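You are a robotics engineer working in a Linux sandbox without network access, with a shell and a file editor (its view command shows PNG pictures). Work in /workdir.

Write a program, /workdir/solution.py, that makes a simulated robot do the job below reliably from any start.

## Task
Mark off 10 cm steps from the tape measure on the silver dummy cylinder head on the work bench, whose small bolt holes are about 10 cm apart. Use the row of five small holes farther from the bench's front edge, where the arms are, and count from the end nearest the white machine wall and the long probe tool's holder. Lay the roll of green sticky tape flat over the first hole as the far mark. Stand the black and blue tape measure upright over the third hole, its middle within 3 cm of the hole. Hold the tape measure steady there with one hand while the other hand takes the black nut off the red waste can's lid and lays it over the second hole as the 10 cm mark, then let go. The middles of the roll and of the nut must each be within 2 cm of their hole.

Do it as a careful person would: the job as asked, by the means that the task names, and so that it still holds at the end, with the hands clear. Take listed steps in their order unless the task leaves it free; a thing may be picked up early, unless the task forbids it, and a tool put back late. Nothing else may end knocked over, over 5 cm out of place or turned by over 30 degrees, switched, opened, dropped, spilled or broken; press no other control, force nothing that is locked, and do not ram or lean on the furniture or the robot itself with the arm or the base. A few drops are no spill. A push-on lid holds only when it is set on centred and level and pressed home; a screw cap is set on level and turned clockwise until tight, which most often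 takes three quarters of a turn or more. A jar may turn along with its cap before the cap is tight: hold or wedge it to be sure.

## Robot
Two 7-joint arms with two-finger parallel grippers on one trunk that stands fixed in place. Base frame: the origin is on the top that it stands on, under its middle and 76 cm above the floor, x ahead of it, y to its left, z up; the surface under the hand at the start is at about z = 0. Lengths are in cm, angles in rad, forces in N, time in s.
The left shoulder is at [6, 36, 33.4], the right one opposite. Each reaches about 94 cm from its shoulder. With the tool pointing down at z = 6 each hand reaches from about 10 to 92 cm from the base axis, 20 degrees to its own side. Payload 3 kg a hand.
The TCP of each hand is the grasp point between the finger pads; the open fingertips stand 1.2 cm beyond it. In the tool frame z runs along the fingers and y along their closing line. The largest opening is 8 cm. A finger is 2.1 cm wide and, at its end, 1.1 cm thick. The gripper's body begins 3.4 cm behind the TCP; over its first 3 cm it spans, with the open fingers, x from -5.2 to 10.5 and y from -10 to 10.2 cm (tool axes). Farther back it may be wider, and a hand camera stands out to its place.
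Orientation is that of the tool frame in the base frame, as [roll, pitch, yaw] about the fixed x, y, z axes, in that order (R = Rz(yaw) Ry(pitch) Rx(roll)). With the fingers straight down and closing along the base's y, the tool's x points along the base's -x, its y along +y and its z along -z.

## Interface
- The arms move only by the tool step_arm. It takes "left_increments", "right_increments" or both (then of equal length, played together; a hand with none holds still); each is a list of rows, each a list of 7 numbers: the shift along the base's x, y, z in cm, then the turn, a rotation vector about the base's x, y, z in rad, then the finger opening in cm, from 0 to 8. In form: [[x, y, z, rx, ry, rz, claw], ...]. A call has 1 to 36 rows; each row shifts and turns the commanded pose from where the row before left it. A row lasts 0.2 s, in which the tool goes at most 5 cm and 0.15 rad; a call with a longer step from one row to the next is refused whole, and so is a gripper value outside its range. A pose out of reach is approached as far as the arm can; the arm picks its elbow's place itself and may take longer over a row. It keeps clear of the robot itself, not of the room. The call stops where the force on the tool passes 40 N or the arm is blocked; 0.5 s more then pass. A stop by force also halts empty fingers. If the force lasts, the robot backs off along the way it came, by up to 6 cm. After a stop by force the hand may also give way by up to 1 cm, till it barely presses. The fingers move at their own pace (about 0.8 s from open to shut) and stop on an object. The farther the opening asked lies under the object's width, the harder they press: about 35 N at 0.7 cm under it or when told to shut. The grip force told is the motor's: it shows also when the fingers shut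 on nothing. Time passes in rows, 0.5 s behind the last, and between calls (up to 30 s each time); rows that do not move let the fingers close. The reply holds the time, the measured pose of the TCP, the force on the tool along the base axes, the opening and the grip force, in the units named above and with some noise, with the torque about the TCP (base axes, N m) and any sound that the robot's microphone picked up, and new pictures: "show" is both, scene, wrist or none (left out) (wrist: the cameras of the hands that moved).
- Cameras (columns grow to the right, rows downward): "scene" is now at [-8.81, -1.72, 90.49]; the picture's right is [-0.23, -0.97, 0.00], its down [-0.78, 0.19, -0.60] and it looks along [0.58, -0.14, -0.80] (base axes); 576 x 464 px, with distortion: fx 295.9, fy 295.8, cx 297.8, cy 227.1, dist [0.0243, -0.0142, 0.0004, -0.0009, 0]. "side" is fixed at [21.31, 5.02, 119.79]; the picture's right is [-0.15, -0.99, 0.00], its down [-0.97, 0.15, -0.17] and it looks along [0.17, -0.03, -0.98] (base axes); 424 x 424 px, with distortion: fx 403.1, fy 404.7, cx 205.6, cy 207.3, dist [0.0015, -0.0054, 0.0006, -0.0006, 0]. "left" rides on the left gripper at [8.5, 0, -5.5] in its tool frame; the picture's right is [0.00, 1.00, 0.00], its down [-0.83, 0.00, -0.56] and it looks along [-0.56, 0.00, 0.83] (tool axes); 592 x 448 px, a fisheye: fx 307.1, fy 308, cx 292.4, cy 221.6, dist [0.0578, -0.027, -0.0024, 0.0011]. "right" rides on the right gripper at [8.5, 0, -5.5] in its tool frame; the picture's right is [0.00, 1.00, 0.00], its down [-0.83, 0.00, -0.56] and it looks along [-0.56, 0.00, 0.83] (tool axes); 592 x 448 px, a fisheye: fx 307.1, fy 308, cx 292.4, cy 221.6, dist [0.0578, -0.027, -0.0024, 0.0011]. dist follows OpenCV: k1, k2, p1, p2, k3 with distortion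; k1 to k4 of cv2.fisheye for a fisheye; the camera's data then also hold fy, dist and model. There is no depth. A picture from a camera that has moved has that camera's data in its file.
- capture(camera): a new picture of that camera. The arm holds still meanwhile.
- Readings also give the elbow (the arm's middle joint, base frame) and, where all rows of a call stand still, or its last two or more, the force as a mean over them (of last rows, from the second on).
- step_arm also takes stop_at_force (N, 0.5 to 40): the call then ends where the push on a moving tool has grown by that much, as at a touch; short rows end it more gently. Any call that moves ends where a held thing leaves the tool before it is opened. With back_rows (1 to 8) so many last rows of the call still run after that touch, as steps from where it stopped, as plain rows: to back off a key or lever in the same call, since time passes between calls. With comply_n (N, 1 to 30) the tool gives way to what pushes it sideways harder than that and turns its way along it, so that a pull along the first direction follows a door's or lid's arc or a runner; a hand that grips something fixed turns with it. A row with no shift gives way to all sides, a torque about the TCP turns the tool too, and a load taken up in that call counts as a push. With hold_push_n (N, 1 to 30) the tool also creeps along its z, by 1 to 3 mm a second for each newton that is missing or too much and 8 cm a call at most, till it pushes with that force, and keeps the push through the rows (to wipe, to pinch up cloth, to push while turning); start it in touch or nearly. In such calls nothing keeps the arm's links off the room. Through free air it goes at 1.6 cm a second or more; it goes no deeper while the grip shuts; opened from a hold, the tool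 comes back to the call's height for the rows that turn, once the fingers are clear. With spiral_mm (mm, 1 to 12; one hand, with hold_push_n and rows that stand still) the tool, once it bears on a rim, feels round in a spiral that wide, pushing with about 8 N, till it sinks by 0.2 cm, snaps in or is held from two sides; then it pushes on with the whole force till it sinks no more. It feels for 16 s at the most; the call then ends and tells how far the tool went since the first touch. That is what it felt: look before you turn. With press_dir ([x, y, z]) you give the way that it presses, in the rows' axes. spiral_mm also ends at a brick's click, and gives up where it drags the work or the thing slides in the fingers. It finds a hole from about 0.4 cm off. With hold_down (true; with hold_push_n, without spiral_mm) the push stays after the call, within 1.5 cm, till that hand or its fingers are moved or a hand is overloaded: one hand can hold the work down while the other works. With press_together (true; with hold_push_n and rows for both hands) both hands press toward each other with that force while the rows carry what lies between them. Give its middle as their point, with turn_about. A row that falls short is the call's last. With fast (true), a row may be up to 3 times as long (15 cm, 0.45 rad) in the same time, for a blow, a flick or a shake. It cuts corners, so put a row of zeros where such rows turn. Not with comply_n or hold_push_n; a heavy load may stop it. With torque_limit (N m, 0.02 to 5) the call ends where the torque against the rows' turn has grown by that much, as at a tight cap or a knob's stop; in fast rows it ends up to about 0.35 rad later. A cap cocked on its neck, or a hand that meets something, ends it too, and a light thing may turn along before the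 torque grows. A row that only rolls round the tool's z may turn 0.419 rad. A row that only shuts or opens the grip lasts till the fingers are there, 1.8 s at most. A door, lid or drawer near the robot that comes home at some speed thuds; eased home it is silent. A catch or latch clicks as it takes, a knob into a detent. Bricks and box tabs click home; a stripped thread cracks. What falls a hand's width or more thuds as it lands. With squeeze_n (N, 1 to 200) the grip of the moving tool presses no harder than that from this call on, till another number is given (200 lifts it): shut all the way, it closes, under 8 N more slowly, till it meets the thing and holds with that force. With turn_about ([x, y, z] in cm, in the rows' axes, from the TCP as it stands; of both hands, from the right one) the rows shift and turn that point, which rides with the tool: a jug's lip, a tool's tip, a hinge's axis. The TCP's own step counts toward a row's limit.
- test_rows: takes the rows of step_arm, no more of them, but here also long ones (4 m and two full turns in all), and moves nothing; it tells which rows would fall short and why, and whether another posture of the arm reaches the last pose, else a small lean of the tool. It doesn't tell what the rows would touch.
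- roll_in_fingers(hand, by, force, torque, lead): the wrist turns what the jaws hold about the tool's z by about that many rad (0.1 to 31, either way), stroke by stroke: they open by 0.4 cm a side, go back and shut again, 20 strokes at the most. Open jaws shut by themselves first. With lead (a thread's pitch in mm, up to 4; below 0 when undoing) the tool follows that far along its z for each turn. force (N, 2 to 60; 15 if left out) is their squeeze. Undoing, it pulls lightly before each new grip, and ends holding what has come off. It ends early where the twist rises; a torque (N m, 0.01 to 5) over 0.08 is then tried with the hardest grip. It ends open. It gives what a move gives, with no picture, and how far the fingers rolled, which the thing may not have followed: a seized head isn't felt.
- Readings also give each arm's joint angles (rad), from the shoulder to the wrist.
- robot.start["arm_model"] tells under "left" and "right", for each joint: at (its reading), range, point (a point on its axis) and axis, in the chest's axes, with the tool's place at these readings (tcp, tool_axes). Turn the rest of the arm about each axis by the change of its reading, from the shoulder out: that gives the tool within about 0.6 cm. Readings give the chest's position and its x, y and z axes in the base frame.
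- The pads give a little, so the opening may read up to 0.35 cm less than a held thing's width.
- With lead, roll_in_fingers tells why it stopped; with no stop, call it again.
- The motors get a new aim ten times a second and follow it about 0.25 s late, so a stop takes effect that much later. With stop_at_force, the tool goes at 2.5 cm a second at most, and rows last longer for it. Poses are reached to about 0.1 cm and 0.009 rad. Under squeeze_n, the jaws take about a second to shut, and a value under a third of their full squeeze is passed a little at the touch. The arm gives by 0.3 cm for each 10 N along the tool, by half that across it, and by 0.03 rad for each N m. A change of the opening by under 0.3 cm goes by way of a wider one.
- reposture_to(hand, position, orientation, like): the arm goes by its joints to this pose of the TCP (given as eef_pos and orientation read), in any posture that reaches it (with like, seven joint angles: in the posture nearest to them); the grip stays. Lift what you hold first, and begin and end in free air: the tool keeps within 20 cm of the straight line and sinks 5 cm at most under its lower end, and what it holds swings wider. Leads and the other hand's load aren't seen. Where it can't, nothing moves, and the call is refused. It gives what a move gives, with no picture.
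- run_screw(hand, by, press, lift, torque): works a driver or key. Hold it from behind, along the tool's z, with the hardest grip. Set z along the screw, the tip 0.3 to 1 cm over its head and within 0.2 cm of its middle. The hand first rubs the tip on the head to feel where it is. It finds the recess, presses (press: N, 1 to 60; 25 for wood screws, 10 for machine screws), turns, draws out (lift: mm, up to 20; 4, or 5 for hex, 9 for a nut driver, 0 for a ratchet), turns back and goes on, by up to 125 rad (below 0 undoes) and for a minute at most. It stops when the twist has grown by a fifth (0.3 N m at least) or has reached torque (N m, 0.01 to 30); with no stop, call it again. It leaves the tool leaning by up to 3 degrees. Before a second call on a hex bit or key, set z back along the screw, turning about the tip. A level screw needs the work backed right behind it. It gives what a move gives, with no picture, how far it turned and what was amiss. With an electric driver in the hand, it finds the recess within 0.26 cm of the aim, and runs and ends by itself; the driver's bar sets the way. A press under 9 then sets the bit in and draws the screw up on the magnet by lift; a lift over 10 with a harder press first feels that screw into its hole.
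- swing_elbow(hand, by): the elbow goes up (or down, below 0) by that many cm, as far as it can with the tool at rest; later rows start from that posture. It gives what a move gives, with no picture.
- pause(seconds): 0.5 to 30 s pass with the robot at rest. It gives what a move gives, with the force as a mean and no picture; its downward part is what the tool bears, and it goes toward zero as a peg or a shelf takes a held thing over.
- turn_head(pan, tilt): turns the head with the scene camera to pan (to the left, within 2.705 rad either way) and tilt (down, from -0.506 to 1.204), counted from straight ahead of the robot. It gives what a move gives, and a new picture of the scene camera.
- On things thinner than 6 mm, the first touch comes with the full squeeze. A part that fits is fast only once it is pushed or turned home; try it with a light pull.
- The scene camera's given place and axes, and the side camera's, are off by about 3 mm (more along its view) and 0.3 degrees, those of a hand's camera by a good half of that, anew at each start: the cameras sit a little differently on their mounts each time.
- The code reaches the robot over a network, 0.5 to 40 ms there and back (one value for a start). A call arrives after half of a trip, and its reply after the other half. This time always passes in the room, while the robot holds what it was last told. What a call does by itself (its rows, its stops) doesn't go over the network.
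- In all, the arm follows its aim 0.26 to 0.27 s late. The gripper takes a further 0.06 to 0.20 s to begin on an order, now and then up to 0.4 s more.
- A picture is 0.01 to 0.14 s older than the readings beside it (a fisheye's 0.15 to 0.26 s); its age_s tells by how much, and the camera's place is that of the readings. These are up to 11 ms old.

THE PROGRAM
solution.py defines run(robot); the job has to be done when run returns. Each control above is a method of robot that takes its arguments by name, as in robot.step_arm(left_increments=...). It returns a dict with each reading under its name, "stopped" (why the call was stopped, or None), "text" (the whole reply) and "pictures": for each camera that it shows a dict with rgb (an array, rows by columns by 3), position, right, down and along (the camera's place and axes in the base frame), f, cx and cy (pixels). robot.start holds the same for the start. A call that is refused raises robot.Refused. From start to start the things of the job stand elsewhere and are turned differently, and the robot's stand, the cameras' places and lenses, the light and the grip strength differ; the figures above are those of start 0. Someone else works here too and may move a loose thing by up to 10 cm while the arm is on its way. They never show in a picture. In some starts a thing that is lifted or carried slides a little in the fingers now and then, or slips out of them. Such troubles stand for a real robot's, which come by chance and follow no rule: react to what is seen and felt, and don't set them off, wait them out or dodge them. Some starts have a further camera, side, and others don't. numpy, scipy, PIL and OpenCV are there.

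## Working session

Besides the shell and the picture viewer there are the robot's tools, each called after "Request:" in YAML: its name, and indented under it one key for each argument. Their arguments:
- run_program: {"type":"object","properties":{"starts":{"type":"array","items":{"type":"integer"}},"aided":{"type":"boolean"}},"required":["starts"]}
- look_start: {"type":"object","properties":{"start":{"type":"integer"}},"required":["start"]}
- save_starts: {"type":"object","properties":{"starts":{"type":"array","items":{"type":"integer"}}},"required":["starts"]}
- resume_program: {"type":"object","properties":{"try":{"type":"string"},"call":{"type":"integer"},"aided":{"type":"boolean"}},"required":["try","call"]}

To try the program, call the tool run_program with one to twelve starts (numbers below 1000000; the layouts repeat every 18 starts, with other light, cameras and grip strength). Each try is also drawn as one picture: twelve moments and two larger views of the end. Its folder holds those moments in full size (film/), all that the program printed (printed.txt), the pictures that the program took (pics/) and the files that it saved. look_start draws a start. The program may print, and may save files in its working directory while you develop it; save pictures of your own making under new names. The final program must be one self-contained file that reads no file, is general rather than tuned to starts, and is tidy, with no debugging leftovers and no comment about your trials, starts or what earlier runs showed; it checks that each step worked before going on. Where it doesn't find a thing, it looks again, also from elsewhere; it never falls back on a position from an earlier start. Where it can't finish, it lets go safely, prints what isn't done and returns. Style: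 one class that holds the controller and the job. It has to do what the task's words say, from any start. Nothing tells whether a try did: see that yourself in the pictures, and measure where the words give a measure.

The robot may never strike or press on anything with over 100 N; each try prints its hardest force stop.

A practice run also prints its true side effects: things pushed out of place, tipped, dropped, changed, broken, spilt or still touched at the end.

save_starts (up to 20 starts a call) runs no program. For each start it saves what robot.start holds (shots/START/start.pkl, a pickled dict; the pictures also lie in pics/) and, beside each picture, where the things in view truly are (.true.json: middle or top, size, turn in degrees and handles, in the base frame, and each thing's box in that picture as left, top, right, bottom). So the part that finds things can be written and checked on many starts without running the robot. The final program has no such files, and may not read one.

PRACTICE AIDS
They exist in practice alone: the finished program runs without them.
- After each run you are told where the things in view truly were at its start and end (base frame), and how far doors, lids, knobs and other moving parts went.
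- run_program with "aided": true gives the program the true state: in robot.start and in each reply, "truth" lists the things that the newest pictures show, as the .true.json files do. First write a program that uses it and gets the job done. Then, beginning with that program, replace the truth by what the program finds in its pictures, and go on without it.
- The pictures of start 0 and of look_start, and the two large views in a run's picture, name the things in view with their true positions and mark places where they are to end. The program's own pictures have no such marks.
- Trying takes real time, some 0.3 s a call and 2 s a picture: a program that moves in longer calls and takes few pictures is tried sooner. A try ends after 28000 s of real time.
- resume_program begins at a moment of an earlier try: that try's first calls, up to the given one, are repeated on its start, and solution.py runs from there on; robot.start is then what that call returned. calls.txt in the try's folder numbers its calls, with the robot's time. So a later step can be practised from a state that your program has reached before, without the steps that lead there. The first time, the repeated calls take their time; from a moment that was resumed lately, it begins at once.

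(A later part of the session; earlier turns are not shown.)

```bash
cd /workdir && for s in 64 68 69 71; do echo == $s; sed -n '/FUMBLE nut/,$p' runs/023_start$s/log.txt | grep -v "^  t" | cut -c1-125 | head -28; done
```

```text
== 64
FUMBLE nut [47.8, 31.0, 33.2, -63.2]
TROUBLE the nut slipped out of the left hand
STEP call 119 t 540.6 missing ['nut'] steady True cpu 334
 choose left nut [47.36, 21.36, 11.51, 80.0, 18.0, 0.0] [[48.0, 25.0, 38.0, -66.0], [49.0, 23.0, 35.0, -46.0], [48.0, 22.0, 3
 find#19 nut 0.65/0.28 [44.65, 16.27, 0.38] yaw 13 tilt 0 | err [-0.05, -0.33, -0.02] yaw 72.0 tilt 0
STEP call 124 t 579.6 missing ['nut'] steady True cpu 362
 choose left nut [44.5, 16.24, 1.41, 12.9, -20.0, 0.0] [[47.0, 21.0, 11.0, 80.0], [48.0, 19.0, 11.0, 70.0], [47.0, 18.0, 9.0,
 find#20 nut NOT 0.45/0.27 [44.47, 16.58, 0.38] yaw 4 tilt 0 | err [-0.23, -0.02, -0.02] yaw 72.0 tilt 0
TROUBLE the nut is no longer where it was
STEP call 131 t 619.0 missing ['nut'] steady True cpu 384
 choose left nut [45.87, 16.27, 12.02, 0.0, -6.0, 0.0] [[48.0, 17.0, 16.0, 13.0], [46.0, 16.0, 16.0, 13.0], [42.0, 14.0, 14.0
 find#21 nut 0.66/0.26 [44.43, 16.59, 0.38] yaw 11 tilt 0 | err [-0.27, -0.01, -0.02] yaw 72.0 tilt 0
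STEP call 135 t 634.5 missing ['nut'] steady True cpu 397
 choose left nut [44.42, 16.59, 1.41, -169.21, 20.0, 0.0] [[41.0, 16.0, 43.0, -1.0], [41.0, 17.0, 39.0, -19.0], [43.0, 17.0, 
 find#22 nut 0.86/0.25 [45.03, 16.75, 0.38] yaw 14 tilt 0 | err [0.33, 0.15, -0.02] yaw 72.0 tilt 0
 choose left nut [45.02, 16.75, 1.41, -166.33, 20.0, 0.0] [[47.0, 17.0, 10.0, -169.0], [48.0, 17.0, 10.0, -169.0], [48.0, 17.
 find#23 nut 0.85/0.25 [45.05, 16.77, 0.38] yaw 12 tilt 0 | err [0.35, 0.17, -0.02] yaw 72.0 tilt 0
 find#24 nut 0.83/0.26 [45.0, 16.75, 0.38] yaw 13 tilt 0 | err [0.3, 0.15, -0.02] yaw 72.0 tilt 0
 choose left nut [37.36, -10.82, 13.04, -89.75, 15.71, -0.0] [[45.0, 17.0, 4.0, -166.0], [47.0, 15.0, 8.0, -159.0], [48.0, 14
 find#25 nut 0.59/0.15 [37.32, -10.82, 11.78] yaw 32 tilt 0 | err [-0.08, 0.38, -0.02] yaw 150.0 tilt 0
STEP call 168 t 795.2 missing [] steady True cpu 499
STEP call 172 t 810.9 missing [] steady False cpu 499
 find#26 roll 1.02/0.45 [37.15, -0.92, 12.69] yaw -31 tilt 0 | err [-0.35, 0.18, 0.29] yaw -48.0 tilt 0
 find#26 tape measure 0.72/0.22 [37.24, -20.33, 14.79] yaw -89 tilt 5 | err [-0.06, -0.03, 0.09] yaw -89.0 tilt 1
 find#26 nut 0.70/0.58 [37.25, -11.08, 11.78] yaw 32 tilt 0 | err [-0.15, 0.12, -0.02] yaw 150.0 tilt 0
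== 68
FUMBLE nut [48.7, -15.4, 16.2, -91.2]
TROUBLE the nut slipped out of the left hand
STEP call 117 t 601.8 missing ['nut'] steady True cpu 397
 choose left nut [46.73, -12.36, 15.31, -140.0, 18.0, 0.0] [[43.0, -15.0, 22.0, -91.0], [44.0, -15.0, 20.0, -101.0], [44.0, -
 find#19 nut 0.88/0.31 [49.29, -15.53, 1.98] yaw 29 tilt 0 | err [0.09, 0.27, -0.02] yaw -92.0 tilt 0
STEP call 121 t 609.0 missing ['nut'] steady True cpu 400
 choose left nut [49.3, -15.53, 3.06, 17.38, -36.0, 0.0] [[41.0, 16.0, 43.0, -0.0], [42.0, 14.0, 34.0, 13.0], [43.0, 8.0, 30.
 find#20 nut NOT 0.30/0.21 [49.04, -15.98, 1.98] yaw 35 tilt 0 | err [-0.16, -0.18, -0.02] yaw -92.0 tilt 0
TROUBLE the nut is no longer where it was
STEP call 132 t 692.9 missing ['nut'] steady True cpu 463
 choose left nut [50.44, -15.12, 13.62, 20.0, -6.0, 0.0] [[54.0, -14.0, 16.0, 17.0], [54.0, -14.0, 16.0, 17.0], [53.0, -14.0,
 find#21 nut 0.75/0.29 [49.15, -15.95, 1.98] yaw 28 tilt 0 | err [-0.05, -0.15, -0.02] yaw -92.0 tilt 0
STEP call 136 t 705.5 missing ['nut'] steady True cpu 471
 choose left nut [49.14, -15.94, 3.01, -200.22, 20.0, 0.0] [[41.0, 16.0, 43.0, 0.0], [43.0, 11.0, 39.0, -9.0], [42.0, 3.0, 29
 find#22 nut 0.86/0.35 [49.42, -15.75, 1.98] yaw 27 tilt 0 | err [0.22, 0.05, -0.02] yaw -92.0 tilt 0
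 find#23 nut 0.72/0.37 [49.37, -15.72, 1.98] yaw 32 tilt 0 | err [0.17, 0.08, -0.02] yaw -92.0 tilt 0
 choose left nut [37.76, -15.9, 13.04, -90.08, 15.88, -0.0] [[49.0, -16.0, 6.0, -200.0], [51.0, -15.0, 9.0, -192.0], [51.0, -
 find#24 nut 0.59/0.16 [37.63, -16.16, 11.78] yaw 31 tilt 0 | err [-0.17, 0.24, -0.02] yaw 29.0 tilt 0
STEP call 163 t 823.7 missing [] steady True cpu 535
STEP call 167 t 839.8 missing [] steady False cpu 536
 find#25 roll 1.02/0.45 [37.99, -6.23, 12.3] yaw -4 tilt 0 | err [0.09, 0.07, -0.1] yaw -39.0 tilt 0
 find#25 tape measure 0.77/0.22 [37.47, -25.17, 14.77] yaw -87 tilt 0 | err [0.07, 0.23, 0.07] yaw -89.0 tilt 1
 find#25 nut 0.67/0.56 [37.8, -16.2, 11.78] yaw 26 tilt 0 | err [0.0, 0.2, -0.02] yaw 29.0 tilt 0
== 69
FUMBLE nut [50.5, -20.8, 15.9, -92.7]
TROUBLE the nut slipped out of the left hand
STEP call 132 t 618.7 missing ['nut'] steady True cpu 408
 choose left nut [47.49, -19.36, 15.99, -100.0, 6.0, 0.0] [[47.0, -21.0, 22.0, -92.0], [47.0, -20.0, 21.0, -94.0], [47.0, -20
 find#22 nut 0.81/0.14 [50.48, -21.45, 1.98] yaw 32 tilt 0 | err [-0.12, -0.05, -0.02] yaw -92.0 tilt 0
STEP call 136 t 623.8 missing ['nut'] steady True cpu 412
 choose left nut [50.54, -21.42, 3.05, 25.74, -28.0, 0.0] [[41.0, 16.0, 43.0, 0.0], [38.0, 11.0, 40.0, 17.0], [30.0, 4.0, 34.
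 find#23 nut NOT 0.37/0.15 [49.92, -22.08, 1.98] yaw 18 tilt 0 | err [-0.68, -0.68, -0.02] yaw -92.0 tilt 0
TROUBLE the nut is no longer where it was
STEP call 148 t 699.8 missing ['nut'] steady True cpu 462
 choose left nut [51.62, -21.03, 13.62, 20.0, -6.0, 0.0] [[54.0, -20.0, 17.0, 26.0], [54.0, -20.0, 16.0, 25.0], [53.0, -20.0,
 find#24 nut 0.73/0.27 [50.55, -21.42, 1.98] yaw 26 tilt 0 | err [-0.05, -0.02, -0.02] yaw -92.0 tilt 0
STEP call 152 t 706.2 missing ['nut'] steady True cpu 465
 choose left nut [50.71, -21.36, 3.01, -159.53, 20.0, 0.0] [[41.0, 16.0, 43.0, -0.0], [35.0, 7.0, 38.0, -24.0], [34.0, -5.0, 
 find#25 nut 0.87/0.43 [50.67, -21.39, 1.98] yaw 29 tilt 0 | err [0.07, 0.01, -0.02] yaw -92.0 tilt 0
 find#26 nut 0.73/0.25 [50.11, -21.63, 1.5] yaw 28 tilt 0 | err [-0.49, -0.23, -0.5] yaw -92.0 tilt 0
 choose left nut [50.1, -21.63, 3.01, -163.79, 20.0, 0.0] [[54.0, -20.0, 11.0, -160.0], [54.0, -20.0, 11.0, -160.0], [53.0, -
 find#27 nut 0.90/0.41 [50.16, -21.58, 1.5] yaw 29 tilt 0 | err [-0.44, -0.18, -0.5] yaw -92.0 tilt 0
 find#28 nut 0.87/0.25 [50.04, -21.62, 1.5] yaw 27 tilt 0 | err [-0.56, -0.22, -0.5] yaw -92.0 tilt 0
 choose left nut [37.84, -21.33, 13.46, -89.85, 20.1, -0.0] [[50.0, -22.0, 6.0, -164.0], [51.0, -20.0, 12.0, -172.0], [51.0, 
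 find#29 nut 0.62/0.42 [37.85, -20.86, 11.23] yaw 91 tilt 0 | err [0.05, -0.46, -0.57] yaw -32.0 tilt 0
STEP call 186 t 864.4 missing [] steady True cpu 566
STEP call 191 t 882.8 missing [] steady False cpu 567
 find#30 roll 1.01/0.43 [37.83, -11.73, 12.3] yaw -7 tilt 0 | err [0.13, -0.13, -0.1] yaw 171.0 tilt 0
 find#30 tape measure 0.84/0.24 [37.86, -30.82, 14.77] yaw -90 tilt 0 | err [0.16, -0.12, 0.07] yaw -90.0 tilt 1
 find#30 nut 0.62/0.51 [37.98, -20.56, 11.78] yaw -28 tilt 0 | err [0.18, -0.16, -0.02] yaw -32.0 tilt 0
== 71
FUMBLE nut [45.5, 10.2, 30.7, -84.9]
TROUBLE the nut slipped out of the left hand
STEP call 124 t 624.5 missing ['nut'] steady True cpu 415
 choose left nut [46.59, 4.39, 11.38, -80.0, -20.0, 0.0] [[46.0, 8.0, 29.0, -85.0], [46.0, 8.0, 29.0, -85.0], [46.0, 7.0, 29.
 find#21 nut NOT 0.46/0.26 [45.62, 9.47, 0.38] yaw 34 tilt 0 | err [0.02, 0.07, -0.02] yaw -146.0 tilt 0
 choose left nut [45.69, -4.88, 12.02, -100.0, -6.0, 0.0] [[47.0, 4.0, 11.0, -80.0], [46.0, 3.0, 12.0, -84.0], [46.0, 1.0, 12
 find#22 nut NOT 0.30/0.26 [40.19, -3.33, 0.38] yaw 16 tilt 0 | err [-5.41, -12.73, -0.02] yaw -146.0 tilt 0
 choose left nut [36.96, 5.75, 14.58, -40.0, -20.0, 0.0] [[46.0, -5.0, 12.0, -100.0], [44.0, -3.0, 12.0, -88.0], [42.0, -1.0,
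 find#23 nut 0.83/0.45 [45.28, 9.47, 0.38] yaw 30 tilt 0 | err [-0.32, 0.07, -0.02] yaw -146.0 tilt 0
STEP call 134 t 648.7 missing ['nut'] steady True cpu 426
TROUBLE the left hand has no room at the nut
STEP call 137 t 668.9 missing ['nut'] steady True cpu 439
TROUBLE the left hand has no room at the nut
STEP call 138 t 681.5 missing ['nut'] steady True cpu 450
STEP call 140 t 689.9 missing ['nut'] steady False cpu 450
 choose right nut [45.46, 9.61, 1.25, 216.37, 4.0, 0.0] [[41.0, -34.0, 42.0, -0.0], [42.0, -24.0, 38.0, 45.0], [41.0, -14.0, 
 find#24 nut 0.90/0.20 [45.48, 9.57, 0.38] yaw -25 tilt 0 | err [-0.12, 0.17, -0.02] yaw -146.0 tilt 0
 find#25 nut 0.84/0.25 [45.34, 9.48, 0.38] yaw 36 tilt 0 | err [-0.26, 0.08, -0.02] yaw -146.0 tilt 0
 choose right nut [40.69, -20.84, 12.78, 224.96, 4.01, 0.0] [[45.0, 10.0, 4.0, 216.0], [50.0, 3.0, 8.0, 216.0], [49.0, 1.0, 9
 find#26 nut 0.68/0.29 [40.53, -20.58, 11.78] yaw 47 tilt 0 | err [-0.17, 0.22, -0.02] yaw -135.0 tilt 0
STEP call 170 t 814.5 missing ['nut'] steady False cpu 515
 choose right tape measure [37.65, -31.22, 16.48, 89.8, 18.0, 0.0] [[41.0, -34.0, 42.0, 0.0], [40.0, -34.0, 39.0, 18.0], [40.
 find#27 tape measure 0.88/0.13 [37.72, -30.56, 14.98] yaw -91 tilt 4 | err [0.12, 0.24, 0.28] yaw -90.0 tilt 1
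 find#28 tape measure 0.88/0.32 [37.73, -30.45, 14.98] yaw -90 tilt 4 | err [0.13, 0.35, 0.28] yaw -90.0 tilt 1
STEP call 185 t 863.4 missing ['nut'] steady True cpu 525
 choose left nut [40.52, -20.55, 12.65, -79.38, 4.0, 0.0] [[42.0, 27.0, 55.0, 0.0], [40.0, 19.0, 49.0, -11.0], [38.0, 7.0, 41
 find#29 nut 0.62/0.21 [40.69, -20.59, 11.78] yaw 46 tilt 0 | err [-0.01, 0.21, -0.02] yaw -135.0 tilt 0
 find#30 nut 0.55/0.28 [40.68, -20.46, 11.78] yaw 45 tilt 0 | err [-0.02, 0.34, -0.02] yaw -135.0 tilt 0
```

```bash
cd /workdir && cat mk.sh && ls -la && wc -l src/* && grep -n "HOLE_LIKENESS" src/*
```

```text
#!/bin/bash
# mk.sh dev|final|<extra file>
cd /workdir
core="src/a_head.py src/b_look.py src/b_models.py src/c_robot.py src/d_find.py src/e_job.py"
case $1 in
 dev) cat $core src/z_dev.py > solution.py;;
 final) cat $core src/f_run.py | grep -v "self.fits = " > solution.py;;
 *) cat $core src/z_dev.py src/$1.py > solution.py;;
esac
python3 -c "import ast;ast.parse(open('solution.py').read())"
total 424
drwxr-xr-x 15 agent agent  4096 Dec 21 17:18 .
drwxr-xr-x 22 root  root   4096 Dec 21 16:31 ..
-rw-r--r--  1 agent agent  1541 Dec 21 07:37 base.py
-rw-r--r--  1 agent agent  2412 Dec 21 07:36 cam.py
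-rw-r--r--  1 agent agent   957 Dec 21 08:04 dbg.py
-rw-r--r--  1 agent agent   781 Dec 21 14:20 ends.py
-rw-r--r--  1 agent agent   770 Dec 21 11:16 fallen.py
-rw-r--r--  1 agent agent 63683 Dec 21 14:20 final_v6.py
-rw-r--r--  1 agent agent  1068 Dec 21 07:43 kin.py
-rw-r--r--  1 agent agent   967 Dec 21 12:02 land.py
-rw-r--r--  1 agent agent     0 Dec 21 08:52 log.txt
-rw-r--r--  1 agent agent  5431 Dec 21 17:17 m1.txt
-rw-r--r--  1 agent agent  5434 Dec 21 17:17 m2.txt
-rwxr-xr-x  1 agent agent   396 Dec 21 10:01 mk.sh
-rw-r--r--  1 agent agent  4709 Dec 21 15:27 mock.py
-rw-r--r--  1 agent agent   722 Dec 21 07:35 mont.py
-rw-r--r--  1 agent agent  1246 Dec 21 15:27 nutmap.py
-rw-r--r--  1 agent agent   918 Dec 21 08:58 pick.py
drwxr-xr-x  2 agent agent  4096 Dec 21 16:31 pics
-rw-r--r--  1 agent agent   156 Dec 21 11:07 prof.py
-rwxr-xr-x  1 agent agent   269 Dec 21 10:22 res.sh
drwxr-xr-x 86 agent agent  4096 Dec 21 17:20 runs
drwxr-xr-x 20 agent agent  4096 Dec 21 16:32 shots
-rw-r--r--  1 agent agent   362 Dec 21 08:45 snaps.py
-rw-r--r--  1 agent agent 72262 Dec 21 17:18 solution.py
drwxr-xr-x  2 agent agent  4096 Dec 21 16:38 src
drwxr-xr-x  2 agent agent  4096 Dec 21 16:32 src_v1
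drwxr-xr-x  2 agent agent  4096 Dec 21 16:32 src_v2
drwxr-xr-x  2 agent agent  4096 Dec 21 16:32 src_v3
drwxr-xr-x  2 agent agent  4096 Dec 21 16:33 src_v4
drwxr-xr-x  2 agent agent  4096 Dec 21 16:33 src_v5
drwxr-xr-x  2 agent agent  4096 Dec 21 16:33 src_v6
drwxr-xr-x  2 agent agent  4096 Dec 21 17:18 src_v7
drwxr-xr-x  3 agent agent  4096 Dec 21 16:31 start0
-rw-r--r--  1 agent agent   888 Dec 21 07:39 t1.py
-rw-r--r--  1 agent agent  1301 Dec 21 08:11 t10.py
-rw-r--r--  1 agent agent  1278 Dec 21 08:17 t11.py
-rw-r--r--  1 agent agent   231 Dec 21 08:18 t12.py
-rw-r--r--  1 agent agent  1138 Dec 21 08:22 t13.py
-rw-r--r--  1 agent agent   614 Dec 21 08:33 t14.py
-rw-r--r--  1 agent agent   493 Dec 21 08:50 t15.py
-rw-r--r--  1 agent agent  1601 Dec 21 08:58 t16.py
-rw-r--r--  1 agent agent  2782 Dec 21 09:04 t17.py
-rw-r--r--  1 agent agent   937 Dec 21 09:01 t18.py
-rw-r--r--  1 agent agent  1558 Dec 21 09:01 t19.py
-rw-r--r--  1 agent agent   771 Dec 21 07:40 t2.py
-rw-r--r--  1 agent agent   658 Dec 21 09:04 t20.py
-rw-r--r--  1 agent agent   917 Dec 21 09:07 t21.py
-rw-r--r--  1 agent agent   857 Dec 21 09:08 t22.py
-rw-r--r--  1 agent agent  1117 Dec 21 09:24 t23.py
-rw-r--r--  1 agent agent  1370 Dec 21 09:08 t24.py
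-rw-r--r--  1 agent agent   783 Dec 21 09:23 t25.py
-rw-r--r--  1 agent agent  1931 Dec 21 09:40 t26.py
-rw-r--r--  1 agent agent   716 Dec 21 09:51 t27.py
-rw-r--r--  1 agent agent   181 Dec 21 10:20 t28.py
-rw-r--r--  1 agent agent   759 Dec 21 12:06 t29.py
-rw-r--r--  1 agent agent  2472 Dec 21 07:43 t3.py
-rw-r--r--  1 agent agent   933 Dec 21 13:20 t30.py
-rw-r--r--  1 agent agent  2462 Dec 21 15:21 t31.py
-rw-r--r--  1 agent agent  1339 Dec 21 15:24 t32.py
-rw-r--r--  1 agent agent   526 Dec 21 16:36 t33.py
-rw-r--r--  1 agent agent   790 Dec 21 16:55 t34.py
-rw-r--r--  1 agent agent  1259 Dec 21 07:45 t4.py
-rw-r--r--  1 agent agent  1048 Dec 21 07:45 t5.py
-rw-r--r--  1 agent agent   893 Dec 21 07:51 t6.py
-rw-r--r--  1 agent agent  1233 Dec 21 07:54 t7.py
-rw-r--r--  1 agent agent   956 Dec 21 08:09 t8.py
-rw-r--r--  1 agent agent   647 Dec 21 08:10 t9.py
-rw-r--r--  1 agent agent   631 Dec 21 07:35 tab.py
drwxr-xr-x  2 agent agent  4096 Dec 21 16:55 v
-rw-r--r--  1 agent agent   776 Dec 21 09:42 vis.py
  201 src/a_head.py
  157 src/b_look.py
  120 src/b_models.py
  353 src/c_robot.py
  137 src/d_find.py
  344 src/e_job.py
    4 src/f_run.py
   63 src/z_aided.py
   65 src/z_dev.py
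   49 src/z_drop.py
   13 src/z_exp.py
   24 src/z_fumble.py
   17 src/z_nook.py
   14 src/z_probe.py
    2 src/z_twist.py
 1563 total
src/b_models.py:55:HOLE_LIKENESS = 0.2
src/d_find.py:58:                score -= HOLE_LIKENESS
```

```bash
cd /workdir && ./mk.sh final && cat -n solution.py | sed -n 1,480p
```

```text
     1	"""Marks off 10 cm steps on the dummy cylinder head with the roll, the tape measure and the nut.
     2	
     3	Lengths are in cm. A hand's pose is [x, y, z, yaw, lean, side], angles in degrees: with all three
     4	at 0 the fingers point down and the hand's camera is on the robot's side; lean lowers the camera
     5	and side tips the line on which the fingers close. A thing's place is its middle and its axes.
     6	"""
     7	from collections import namedtuple
     8	from contextlib import suppress
     9	from functools import reduce
    10	from itertools import product
    11	
    12	import cv2
    13	import numpy as np
    14	from scipy.spatial import ConvexHull
    15	from scipy.spatial.distance import cdist
    16	from scipy.spatial.transform import Rotation
    17	
    18	HANDS = ("left", "right")
    19	ROLL, TAPE, NUT = "roll", "tape measure", "nut"
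    20	HEAD, CAN, POT, SPONGE, BAR = "cylinder head", "waste can", "oil pot", "sponge", "setting bar"
    21	DARK, BROWN, GREEN, BLUE, RED, CASE = range(6)
    22	# The marks in the order of the task: the hole of each, and how far from it its middle may end.
    23	HOLE_OF = {ROLL: 0, TAPE: 2, NUT: 1}
    24	TOLERANCE = {ROLL: 2.0, TAPE: 3.0, NUT: 2.0}
    25	TRIES, MOST_FAILURES, MOST_LOOKS, MOST_STEPS = 6, 9, 16, 60
    26	HOVER, LIFT = 9.0, 2.5
    27	# The fingers' opening on the nut: the most on its flats, and one that just clears its corners.
    28	NUT_FLATS, NUT_CLEAR = 1.69, 2.15
    29	
    30	# The head: height of its plate, step of its holes, distance between its two rows, radii.
    31	PLATE_Z, PITCH, ROW_GAP, BORE_R, HOLE_R = 11.4, 9.55, 9.5, 2.6, 0.63
    32	# The waste can. Its lid is a dish with a flat floor.
    33	CAN_R, LID_R, RIM_Z, DISH_Z, DISH_R, DISH_SLOPE = 8.3, 8.6, 28.9, 26.0, 2.5, 0.57
    34	# Half sizes of the things along their own axes, z being up when they lie or stand as asked.
    35	HALF = {ROLL: np.array([3.1, 3.1, 0.95]), TAPE: np.array([3.55, 1.6, 3.3]),
    36	        NUT: np.array([0.92, 0.8, 0.4]), HEAD: np.array([0.0, 0.0, PLATE_Z]),
    37	        CAN: np.array([CAN_R, CAN_R, 14.0]), POT: np.array([4.0, 4.0, 3.0]),
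    38	        SPONGE: np.array([5.0, 3.7, 1.6]), BAR: np.array([22.0, 2.0, 0.8])}
    39	
    40	# What stands round the head, as boxes from its first hole: ahead (from, to), left (from, to), top.
    41	WALL_AHEAD, WALL_LEFT = 25.2, 7.7
    42	FURNITURE = np.array([
    43	    (-14.7, 5.0, -44.0, 2.2, PLATE_Z),            # the head
    44	    (-16.0, 6.3, -45.0, 4.0, 4.5),                # its base
    45	    (5.0, 7.0, -6.6, 3.1, 12.7),                  # its clamps
    46	    (-16.6, -14.7, -6.6, 3.1, 12.7),
    47	    (5.0, 7.0, -39.0, -32.0, 12.7),
    48	    (-16.6, -14.7, -39.0, -32.0, 12.7),
    49	    (-20.5, -10.8, 5.9, 54.0, 14.0),              # the probe tool's holder
    50	    (-18.3, -12.8, 7.7, 52.4, 23.2),              # the probe tool, with its hoses
    51	    (-17.8, -11.8, 10.4, 27.0, 26.5),
    52	    (-17.8, -11.8, 27.0, 47.5, 29.3),
    53	    (WALL_AHEAD, 90.0, WALL_LEFT, 90.0, 54.5),    # the white machine wall
    54	    (-21.5, 90.0, 55.5, 120.0, 200.0),            # the wall on the left
    55	    (-20.0, 10.0, -66.0, -45.0, 16.0),            # the head bolts and the control box
    56	    (-20.0, 90.0, -120.0, -66.0, 200.0),          # the fence
    57	    (13.0, 28.0, -66.0, -36.5, 4.2),              # the bins
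    58	])
    59	
    60	# The hand in its tool frame: boxes (low corner, high corner, rounding) and balls (x, y, z, radius).
    61	TIP, PAD, THROAT = 1.2, 0.5, 3.3
    62	CAMERA = np.array([8.5, 0.0, -5.5])
    63	HAND_BOXES = (((-2.2, -10.2, -5.8), (2.2, 10.2, -3.4), 1.2),
    64	              ((-2.2, -10.2, -12.0), (2.2, 10.2, -7.0), 2.2))
    65	HAND_FLANKS = [(x * back, y * side, z, 1.5) for x, y in ((3.7, 1.3), (3.7, 4.4), (3.3, 7.3), (1.9, 8.7))
    66	               for back in (-1, 1) for side in (-1, 1) for z in (-5.4, -8.4)]
    67	WRIST_CAP = [(2.6 * np.cos(turn), 2.6 * np.sin(turn), -27, 2.4) for turn in np.arange(8) * np.pi / 4]
    68	HAND_BALLS = ((8.8, -0.6, -6.2, 1.9), (8.8, 0.6, -6.2, 1.9), (6.2, 0, -7.5, 0.9), *HAND_FLANKS,
    69	              (0, 0, -13.5, 4.8), (0, 0, -17, 5.0), (0, 0, -20.7, 5.2), (0, 0, -24, 5.0), *WRIST_CAP)
    70	FINGER_TIP = ((-0.9, 0.0, -0.3), (0.9, 1.2, TIP), 0.1)
    71	FINGER_ROOT = ((-1.1, 0.8, -3.4), (1.1, 2.7, -1.6), 0.2)
    72	# The forearm's balls: distance from the wrist toward the elbow, distance to the side, radius.
    73	FOREARM = np.array([(0, 0, 5.4), (0, 4, 5.4), (0, 8, 5.4), (5, 9, 4), (10, 8.5, 4), (15, 6.5, 4.5),
    74	                    (20, 2.5, 6), (24, 0, 6.3), (28, 0, 6.3), (32, 0, 6.3), (37, 0, 6.3)])
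    75	ARM_MARGIN = 0.7
    76	# How far the room reaches that the robot keeps free round the mast of its head.
    77	MAST_AHEAD, MAST_SIDE = 3.0, 2.5
    78	ROOMY = 2.5
    79	# What each part of a pose changes by when some point of the hand moves by about 1 cm.
    80	SWING = np.array([1, 1, 1, 4, 4, 4])
    81	# Where each hand looks over the bench, its arm's postures there, and where it waits for the other.
    82	REST = {"left": np.array([41.0, 16.0, 43.0, 0.0, -10.0, 0.0]),
    83	        "right": np.array([41.0, -34.0, 42.0, 0.0, -10.0, 0.0])}
    84	ELBOW_IN = {"left": (-0.5, -0.6, 0.77, 2.18, 0.43, 1.61, 0.11),
    85	            "right": (-0.17, -0.55, 0.15, 2.35, 0.06, 1.51, -0.05)}
    86	ELBOW_OUT = {"left": (0.3, -0.4, 0.15, 2.2, 0.13, 1.5, 0.42),
    87	             "right": (0.45, -0.57, -0.33, 2.34, -0.17, 1.52, 0.21)}
    88	ASIDE = {"left": np.array([42.0, 27.0, 55.0, 0.0, -10.0, 0.0]),
    89	         "right": np.array([42.0, -45.0, 52.0, 0.0, -10.0, 0.0])}
    90	DOWN = np.diag([-1.0, 1.0, -1.0])
    91	AHEAD, LEFT, UP = np.eye(3)
    92	
    93	Place = namedtuple("Place", "middle axes")
    94	Choices = namedtuple("Choices", "costs poses hovers opening")
    95	Load = namedtuple("Load", "thing place width")
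    96	View = namedtuple("View", "position axes focal centre distortion maps")
    97	Look = namedtuple("Look", "edges postures slack turn tip enough")
    98	Grip = namedtuple("Grip", "lines opening leans twists slants sides tip")
    99	
   100	
   101	class Trouble(Exception):
   102	    """A step failed in a way that another try may mend."""
   103	
   104	
   105	class GiveUp(Exception):
   106	    """The job can't be finished."""
   107	
   108	
   109	def spin(axis, angle):
   110	    """The rotations about a unit axis by the angles, in rad."""
   111	    cross = np.array([[0, -axis[2], axis[1]], [axis[2], 0, -axis[0]], [-axis[1], axis[0], 0]])
   112	    angle = np.asarray(angle)[..., None, None]
   113	    return np.eye(3) + np.sin(angle) * cross + (1 - np.cos(angle)) * (cross @ cross)
   114	
   115	
   116	def turned(yaw):
   117	    return spin(UP, np.radians(yaw))
   118	
   119	
   120	def heading_of(axes):
   121	    return np.degrees(np.arctan2(axes[1, 0], axes[0, 0]))
   122	
   123	
   124	def usable_yaw(hand, yaw):
   125	    """The same direction, within the full turn that suits the hand's wrist."""
   126	    middle = 60 if hand == "right" else -60
   127	    return (yaw - middle + 180) % 360 + middle - 180
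   128	
   129	
   130	def tool_axes(pose):
   131	    yaw, lean, side = np.moveaxis(np.radians(pose[..., 3:]), -1, 0)
   132	    return spin(UP, yaw) @ spin(AHEAD, side) @ spin(LEFT, -lean) @ DOWN
   133	
   134	
   135	def pose_of(position, axes):
   136	    yaw, side, pitch = Rotation.from_matrix(axes @ DOWN).as_euler("ZXY", degrees=True)
   137	    return np.array([*position, yaw, -pitch, side])
   138	
   139	
   140	def shifted(pose, shift):
   141	    return np.concatenate([pose[..., :3] + shift, pose[..., 3:]], axis=-1)
   142	
   143	
   144	def backed(pose, distance):
   145	    """The pose drawn back along the fingers."""
   146	    return shifted(pose, -distance * tool_axes(pose)[..., 2])
   147	
   148	
   149	def box_balls(low, high, radius):
   150	    """Balls that line a box with rounded edges."""
   151	    low, high = np.add(low, radius), np.subtract(high, radius)
   152	    lines = [np.linspace(a, b, int(np.ceil((b - a) / 2.4)) + 1) for a, b in zip(low, high)]
   153	    points = np.stack(np.meshgrid(*lines), -1).reshape(-1, 3)
   154	    return np.c_[points, np.full(len(points), radius)]
   155	
   156	
   157	def finger_balls(box, opening):
   158	    one = box_balls(*box) + (0, opening / 2, 0, 0)
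   159	    return np.vstack([one, one * (1, -1, 1, 1)])
   160	
   161	
   162	def with_radii(points, radii):
   163	    return np.concatenate([points, np.broadcast_to(radii[:, None], (*points.shape[:-1], 1))], -1)
   164	
   165	
   166	def carried(balls, pose):
   167	    """Balls of the tool frame in the base frame, for one pose or many."""
   168	    points = balls[:, :3] @ tool_axes(pose).swapaxes(-1, -2) + pose[..., None, :3]
   169	    return with_radii(points, balls[:, 3])
   170	
   171	
   172	def outside(*excess):
   173	    """Signed distance to a solid, from how far a point lies beyond each pair of its faces."""
   174	    most = reduce(np.maximum, excess)
   175	    return np.sqrt(sum(np.maximum(part, 0) ** 2 for part in excess)) + np.minimum(most, 0)
   176	
   177	
   178	def apart(first, second):
   179	    return float(np.linalg.norm(np.subtract(first[:2], second[:2])))
   180	
   181	
   182	def combinations(*choices):
   183	    return (column.ravel() for column in np.meshgrid(*choices))
   184	
   185	
   186	def other_hand(hand):
   187	    return HANDS[1 - HANDS.index(hand)]
   188	
   189	
   190	def plain_ways(start, goal, sideways):
   191	    """Ways of six poses: the straight one, and those that rise, cross and come down or in from a side."""
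   192	    yield np.linspace(start, goal, 6)
   193	    lowest = max(start[2], goal[2])
   194	    for height in (lowest, lowest + 4, max(lowest + 8, 35)):
   195	        first = shifted(start, (height - start[2]) * UP)
   196	        gates = [(height - goal[2]) * UP, *(np.c_[ring(12.0, 8), np.ones(8)] if sideways else ())]
   197	        for gate, turned_by in product(gates, ((0, 0), (0.33, 0.67), (1, 1))):
   198	            way = np.array([start, *np.linspace(first, shifted(goal, gate), 4), goal])
   199	            way[2:4, 2] = way[[1, 4], 2]
   200	            way[2:4, 3:] = start[3:] + np.outer(turned_by, goal[3:] - start[3:])
   201	            yield way
   202	
   203	
   204	def ring(radius, count, middle=(0.0, 0.0), first=0.0):
   205	    angles = np.radians(first) + np.arange(count) * 2 * np.pi / count
   206	    return middle + radius * np.c_[np.cos(angles), np.sin(angles)]
   207	
   208	
   209	def rectangle(half_length, half_width):
   210	    return np.array([(1, -1), (1, 1), (-1, 1), (-1, -1)]) * (half_length, half_width)
   211	
   212	
   213	def edge_table(points, first, second, lengths, colour, gains, probe=1.0):
   214	    """Points on edges between two faces, with the contrast in one colour that each should show.
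   215	
   216	    The gains tell how much more of the colour lies on the first face's side where only that face,
   217	    only the second, or both are seen. With no probe to either side, the colour itself counts.
   218	    """
   219	    lengths = lengths / np.linalg.norm(np.cross(first, second), axis=-1)
   220	    rest = np.broadcast_to([colour, probe, 0, *gains], (len(points), 6))
   221	    return np.c_[*np.broadcast_arrays(points, first, second), np.broadcast_to(lengths, len(points)), rest]
   222	
   223	
   224	def patches(points, normals, colour, weight):
   225	    """Points on a surface that should show the colour."""
   226	    normals = np.broadcast_to(normals, points.shape)
   227	    return edge_table(points, normals, np.cross(normals, (0.5, 0.7, 0.3)), weight, colour, (1, 0, 1), 0.0)
   228	
   229	
   230	def loop(corners, height, colour, gains, pieces=1):
   231	    """The edges round a level face that looks away from the thing's middle."""
   232	    steps = np.roll(corners, -1, 0) - corners
   233	    lengths = np.linalg.norm(steps, axis=1)
   234	    sides = np.c_[steps[:, ::-1] * (1, -1), 0 * lengths] / lengths[:, None]
   235	    return np.vstack([edge_table(np.c_[corners + share * steps, height + 0 * lengths],
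   236	                                 np.copysign(1, height) * UP, sides, lengths / pieces, colour, gains)
   237	                      for share in (np.arange(pieces) + 0.5) / pieces])
   238	
   239	
   240	def painted(corners, heights, colour, gain=1.0, pieces=1):
   241	    return np.vstack([loop(corners, height, colour, (gain, 0, gain), pieces) for height in heights])
   242	
   243	
   244	def prism(corners, half, colour, gains=(1, -1, 0), pieces=1, uprights=2):
   245	    """The edges of an upright prism."""
   246	    sides = loop(corners, half, colour, gains)[:, 6:9]
   247	    return np.vstack([loop(corners, height, colour, gains, pieces) for height in (half, -half)] + [
   248	        edge_table(np.c_[corners, np.full(len(corners), (2 * share - 1) * half)],
   249	                   np.roll(sides, 1, 0), sides, 2 * half / uprights, colour, (1, -1, 0))
   250	        for share in (np.arange(uprights) + 0.5) / uprights])
   251	
   252	
   253	def outline(corners, colour, step=1.0):
   254	    """The edges of the convex solid round the corners, which show where they bound it."""
   255	    hull, parts = ConvexHull(corners), []
   256	    for face, corner in np.ndindex(hull.neighbors.shape):
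   257	        other = hull.neighbors[face, corner]
   258	        first, second = hull.equations[[face, other], :3]
   259	        if face < other and first @ second < 0.9999:
   260	            start, end = corners[np.delete(hull.simplices[face], corner)]
   261	            length = np.linalg.norm(end - start)
   262	            points = np.linspace(start, end, 2 * int(length / step) + 3)[1::2]
   263	            parts.append(edge_table(points, first, second, length / len(points), colour, (1, -1, 0)))
   264	    return np.vstack(parts)
   265	
   266	
   267	def slab(corners, half):
   268	    return np.vstack([np.c_[corners, np.full(len(corners), height)] for height in (half, -half)])
   269	
   270	
   271	def placed(edges, axes, middle=(0.0, 0.0, 0.0)):
   272	    points, first, second = (edges[:, column:column + 3] @ axes.T for column in (0, 3, 6))
   273	    return np.c_[points + middle, first, second, edges[:, 9:]]
   274	
   275	
   276	def colour_maps(rgb):
   277	    """How dark, brown, green, blue, red and like the tape measure's case each pixel is.
   278	
   279	    A step of one is about a plain contrast. Print on a blue face counts as blue.
   280	    """
   281	    light = np.log(cv2.GaussianBlur(rgb.astype(np.float32), (0, 0), 0.7) + 8)
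   282	    red, green, blue = np.moveaxis(light, -1, 0)
   283	    grey = np.ptp(light, axis=-1) < 0.25
   284	    red, blue = (shade - np.median((shade - green)[grey]) for shade in (red, blue))
   285	    tints = [(red - blue - 0.1) / 0.08, (green - np.maximum(red, blue) - 0.22) / 0.1,
   286	             (blue - np.maximum(red, green) - 0.17) / 0.1, (red - green - 0.14) / 0.07]
   287	    tints = np.clip(tints, -1.5, 1.5)
   288	    labels = np.zeros(grey.shape, np.uint8)
   289	    for border in cv2.findContours(np.uint8(tints[2] > 0), cv2.RETR_EXTERNAL, cv2.CHAIN_APPROX_SIMPLE)[0]:
   290	        cv2.fillConvexPoly(labels, cv2.convexHull(border), 1)
   291	    tints[2][(cv2.erode(labels, np.ones((3, 3))) > 0) & (tints[0] < 0.5)] = 1.5
   292	    case = cv2.morphologyEx(np.maximum(tints[0], tints[2] - 0.3), cv2.MORPH_CLOSE, np.ones((5, 5)))
   293	    return np.array([-(red + green) / 0.7, *tints, case])
   294	
   295	
   296	def pixels(view, points):
   297	    """Column and row of points given in a fisheye camera's own axes."""
   298	    x, y, z = np.moveaxis(points, -1, 0)
   299	    radius = np.hypot(x, y) + 1e-6
   300	    angle = np.arctan2(radius, z)
   301	    scale = angle * np.polyval([*view.distortion[::-1], 1], np.minimum(angle, 1.4) ** 2) / radius
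   302	    return view.focal[0] * scale * x + view.centre[0], view.focal[1] * scale * y + view.centre[1]
   303	
   304	
   305	def match(view, edges, middles, axes, slack):
   306	    """For each place, how well the picture shows the edges there, from -1 to 1."""
   307	    points, first, second = edges[:, :3], edges[:, 3:6], edges[:, 6:9]
   308	    lengths, colours, probe, gains = edges[:, 9], edges[:, 10], edges[:, 11], edges[:, 12:]
   309	    rays = (view.position - middles)[:, None] @ axes - points
   310	    distances = np.linalg.norm(rays, axis=-1)
   311	    faces, others = (np.einsum("pek,ek->pe", rays, normals) / distances for normals in (first, second))
   312	    across = faces[..., None] * second - others[..., None] * first
   313	    size = np.linalg.norm(across, axis=-1) + 1e-6
   314	    weights = gains[np.arange(len(edges)), (faces > 0) + 2 * (others > 0)] * lengths * size
   315	    weights *= np.where(gains[:, 2] != 0, 1, np.clip(3 * faces, 0, 1))
   316	    across *= (probe * np.maximum(slack, 1.1 * distances / view.focal[0]) / size)[..., None]
   317	    _, height, width = view.maps.shape
   318	    shades = []
   319	    for probes in (points - across, points + across):
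   320	        columns, rows = pixels(view, (probes @ axes.swapaxes(1, 2) + (middles - view.position)[:, None])
   321	                               @ view.axes)
   322	        rows = np.clip(rows, 0, height - 2) + colours * height
   323	        shades.append(cv2.remap(view.maps.reshape(-1, width), columns.astype(np.float32),
   324	                                rows.astype(np.float32), cv2.INTER_LINEAR, borderValue=np.nan))
   325	    contrast = np.nan_to_num(np.tanh(shades[0] - probe * shades[1]))
   326	    return (weights * contrast).sum(1) / (abs(weights).sum(1) + 1e-6)
   327	
   328	
   329	def climb(merit, spread, rounds, count):
   330	    """Finds the change with the most merit by narrowing a cloud that spans the rows of spread."""
   331	    random, mean, shape = np.random.default_rng(0), np.zeros(len(spread)), np.eye(len(spread))
   332	    for step in range(rounds):
   333	        changes = random.multivariate_normal(mean, shape, count, method="eigh")
   334	        changes[0] = mean
   335	        best = changes[np.argsort(-merit(changes @ spread, step / (rounds - 1)))[:count // 6]]
   336	        shape = 0.35 * shape + 0.65 * (best - mean).T @ (best - mean) / len(best)
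   337	        mean = best.mean(0)
   338	    return mean @ spread
   339	
   340	
   341	def fit(view, look, place, loose):
   342	    """Slides and turns a place till the picture shows the thing best. Returns its match and the place.
   343	
   344	    A loose place may also come nearer to the camera or go farther, and tip if the thing can.
   345	    """
   346	    def changed(changes):
   347	        turns = Rotation.from_rotvec(changes[..., 3:]).as_matrix()
   348	        return place.middle + changes[..., :3], turns @ place.axes
   349	
   350	    def merit(changes, late):
   351	        return match(view, look.edges, *changed(changes), look.slack * max(1 - 1.3 * late, 0.15))
   352	
   353	    spread = np.diag([look.slack, look.slack, 0, 0, 0, look.turn])
   354	    if loose:
   355	        spread[2, :3] = 0.08 * (view.position - place.middle)
   356	        spread[3, 3] = spread[4, 4] = look.tip
   357	    change = climb(merit, spread, 18 if loose else 12, 120 if loose else 60)
   358	    return match(view, look.edges, *changed(change[None]), 0.15 * look.slack)[0], Place(*changed(change))
   359	
   360	
   361	def tape_measure_edges():
   362	    """A round-topped brown case with a blue disc on each face and a blue button."""
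   363	    case = np.vstack([ring(3.55, 20, (0.06, -0.3))[:11], [(-3.45, -3.37), (3.6, -3.37)]])
   364	    band = np.delete(loop(case, 0.0, BROWN, (0, 0, 0)), [2, 3], 0)
   365	    solid = np.vstack([slab(case, 1.41), slab(ring(2.62, 10, (-0.12, 0.12)), 1.85)])
   366	    faces = np.vstack([outline(solid, CASE, step=1.5),
   367	                       painted(ring(2.86, 20, (-0.12, 0.12)), (1.74, -1.74), BLUE),
   368	                       patches(band[:, :3], band[:, 6:9], BROWN, band[:, 9] / 2)])
   369	    button = painted(ring(1.0, 8), [3.62], BLUE, gain=2)
   370	    return np.vstack([placed(faces, spin(AHEAD, np.pi / 2)), placed(button, spin(LEFT, np.radians(40)))])
   371	
   372	
   373	def head_edges():
   374	    """Four bores between two rows of five small holes, from the first hole."""
   375	    bores = [ring(BORE_R, 16, (-ROW_GAP / 2, -PITCH * (step + 0.5))) for step in range(4)]
   376	    holes = [ring(HOLE_R, 6, (-row, -PITCH * step)) for row in (0, ROW_GAP) for step in range(5)]
   377	    return np.vstack([painted(circle, [0.0], DARK) for circle in bores + holes])
   378	
   379	
   380	def rests(yaws, *tips):
   381	    """Axes turned to each yaw, after being tipped by each rotation vector, in degrees."""
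   382	    return [turned(yaw) @ Rotation.from_rotvec(tip, degrees=True).as_matrix()
   383	            for tip in tips or [(0, 0, 0)] for yaw in yaws]
   384	
   385	
   386	# How each thing looks: its edges, the postures in which it may rest, how far a first guess may be
   387	# off in place, turn and tip, and the match that is enough to count as seen.
   388	LOOKS = {
   389	    ROLL: Look(np.vstack([prism(ring(3.11, 24), 0.9, GREEN),
   390	                          painted(ring(2.12, 16), (0.9, -0.9), GREEN, -1)]),
   391	               rests([0]) + rests(range(0, 180, 20), (90, 0, 0)),
   392	               slack=0.6, turn=0.2, tip=0.3, enough=0.55),
   393	    TAPE: Look(tape_measure_edges(),
   394	               rests(range(0, 360, 20), (0, 0, 0), (90, 0, 0), (-90, 0, 0)),
   395	               slack=0.8, turn=0.2, tip=0.3, enough=0.5),
   396	    NUT: Look(np.vstack([prism(ring(0.89, 6, first=30), 0.38, DARK, (0.6, -1, -0.6), pieces=4),
   397	                         loop(ring(0.45, 6, first=30), 0.38, DARK, (1.3, 0, 0.5), pieces=3)]),
   398	              rests((0, 20, 40)), slack=0.3, turn=0.3, tip=0, enough=0.5),
   399	    HEAD: Look(head_edges(), rests(range(-12, 13, 4)), slack=1.0, turn=0.03, tip=0, enough=0.84),
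   400	    CAN: Look(np.vstack([prism(ring(CAN_R, 32), 14.0, RED, (0, -1, 0), uprights=8),
   401	                         loop(ring(8.5, 32), 12.3, RED, (0, 0, -1)),
   402	                         loop(ring(8.5, 32), 14.2, BROWN, (1, 0, 0))]),
   403	              rests([0]), slack=1.2, turn=0, tip=0, enough=0.35),
   404	    POT: Look(np.vstack([prism(ring(4.0, 24), 3.0, DARK),
   405	                         placed(painted(ring(3.5, 24), [0.0], DARK, -3), np.eye(3), -2.8 * UP)]),
   406	              rests([0]), slack=0.7, turn=0, tip=0, enough=0.33),
   407	    SPONGE: Look(prism(rectangle(4.8, 3.5), 1.6, GREEN, pieces=6),
   408	                 rests(range(0, 180, 20)), slack=0.8, turn=0.2, tip=0, enough=0.42),
   409	    BAR: Look(painted(rectangle(22, 2), (0.8, -0.8), DARK, -1, pieces=24),
   410	              rests(range(78, 103, 3)), slack=0.9, turn=0.03, tip=0, enough=0.55),
   411	}
   412	# A bare bolt hole looks somewhat like the nut, so on the head the nut has to match this much better.
   413	HOLE_LIKENESS = 0.2
   414	
   415	
   416	def extent(thing, direction):
   417	    """How far the thing reaches from its middle in a direction given in its own axes."""
   418	    if thing == HEAD:
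   419	        return PLATE_Z
   420	    return (direction @ LOOKS[thing].edges[:, :3].T).max(-1)
   421	
   422	
   423	def round_lines(count, first, width, play):
   424	    return np.c_[ring(1.0, count, first=first), np.tile((0.0, width, play, 0.0), (count, 1))]
   425	
   426	
   427	# How each mark is handled. A line is one along which the fingers may close, in the thing's axes,
   428	# with its width there, how far the pads may sit off its middle, and a cost. Twists and slants turn
   429	# the fingers off that line. A side is one that may be up when the thing is set down, with a cost,
   430	# and tip is how far off level it may then come down and still settle.
   431	EITHER_SIDE = np.array([(0, 0, 1, 0), (0, 0, -1, 0)])
   432	GRIPS = {
   433	    ROLL: Grip(round_lines(36, 0, 6.1, 0.6), opening=8.0, leans=range(-45, 46, 5), twists=[0],
   434	               slants=[0], sides=EITHER_SIDE, tip=40),
   435	    TAPE: Grip(np.array([(0, 1, 0, 3.2, 1.8, 0), (0, -1, 0, 3.2, 1.8, 0), (1, 0, 0, 7.0, 0.4, 2),
   436	                         (-1, 0, 0, 7.0, 0.4, 2), (0, 0, 1, 6.6, 0.6, 2), (0, 0, -1, 6.6, 0.6, 2)]),
   437	               opening=8.0, leans=range(-55, 56, 5), twists=[0], slants=(0, -8, 8, -16, 16),
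   438	               sides=np.array([(0, 0, 1, 0), (0, 1, 0, 6), (0, -1, 0, 6)]), tip=12),
   439	    NUT: Grip(round_lines(6, 30, 1.55, 0.35), opening=3.0, leans=range(-44, 37, 8),
   440	              twists=(0, -6, 6, -12, 12, -21, 21), slants=[0], sides=EITHER_SIDE, tip=16),
   441	}
   442	
   443	
   444	def landing_leans(thing, axes):
   445	    """From a thing's axes in the tool frame: the lean that turns each side up, and its cost."""
   446	    sides = GRIPS[thing].sides
   447	    x, y, z = np.moveaxis(axes @ sides[:, :3].T, -2, 0)
   448	    leans = np.degrees(np.arctan2(-x, -z))
   449	    return leans, np.where((abs(y) < 0.6) & (abs(leans) < 50 + GRIPS[thing].tip), sides[:, 3], np.inf)
   450	
   451	
   452	def load_of(thing, place, pose):
   453	    """The load that the fingers make of a thing as they close and square it between them."""
   454	    tool, lines = tool_axes(pose), GRIPS[thing].lines
   455	    axes = tool.T @ place.axes
   456	    line = lines[np.argmax(lines[:, :3] @ axes[1])]
   457	    squaring = Rotation.from_rotvec(np.cross(axes @ line[:3], LEFT)).as_matrix()
   458	    return Load(thing, Place((place.middle - pose[:3]) @ tool * (1, 0, 1), squaring @ axes), line[3])
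   459	
   460	
   461	def place_of(load, pose):
   462	    tool = tool_axes(pose)
   463	    return Place(pose[:3] + tool @ load.place.middle, tool @ load.place.axes)
   464	
   465	
   466	def has_moved(thing, before, now, leeway):
   467	    """Tells whether a thing is shifted or turned so far that its grip has to be chosen anew."""
   468	    lines = GRIPS[thing].lines[:, :3]
   469	    agreement = (lines @ before.axes.T @ now.axes @ lines.T).max(1).min()
   470	    return (np.linalg.norm(now.middle - before.middle) > leeway * min(0.6 * HALF[thing][0], 1.0)
   471	            or agreement < np.cos(leeway * np.radians(12)))
   472	
   473	
   474	def parting(load):
   475	    """The opening that sets a load free."""
   476	    return min(8.0, load.width + min(load.width, 3.0))
   477	
   478	
   479	class Marker:
   480	    """The controller of both arms and the marking job."""
```

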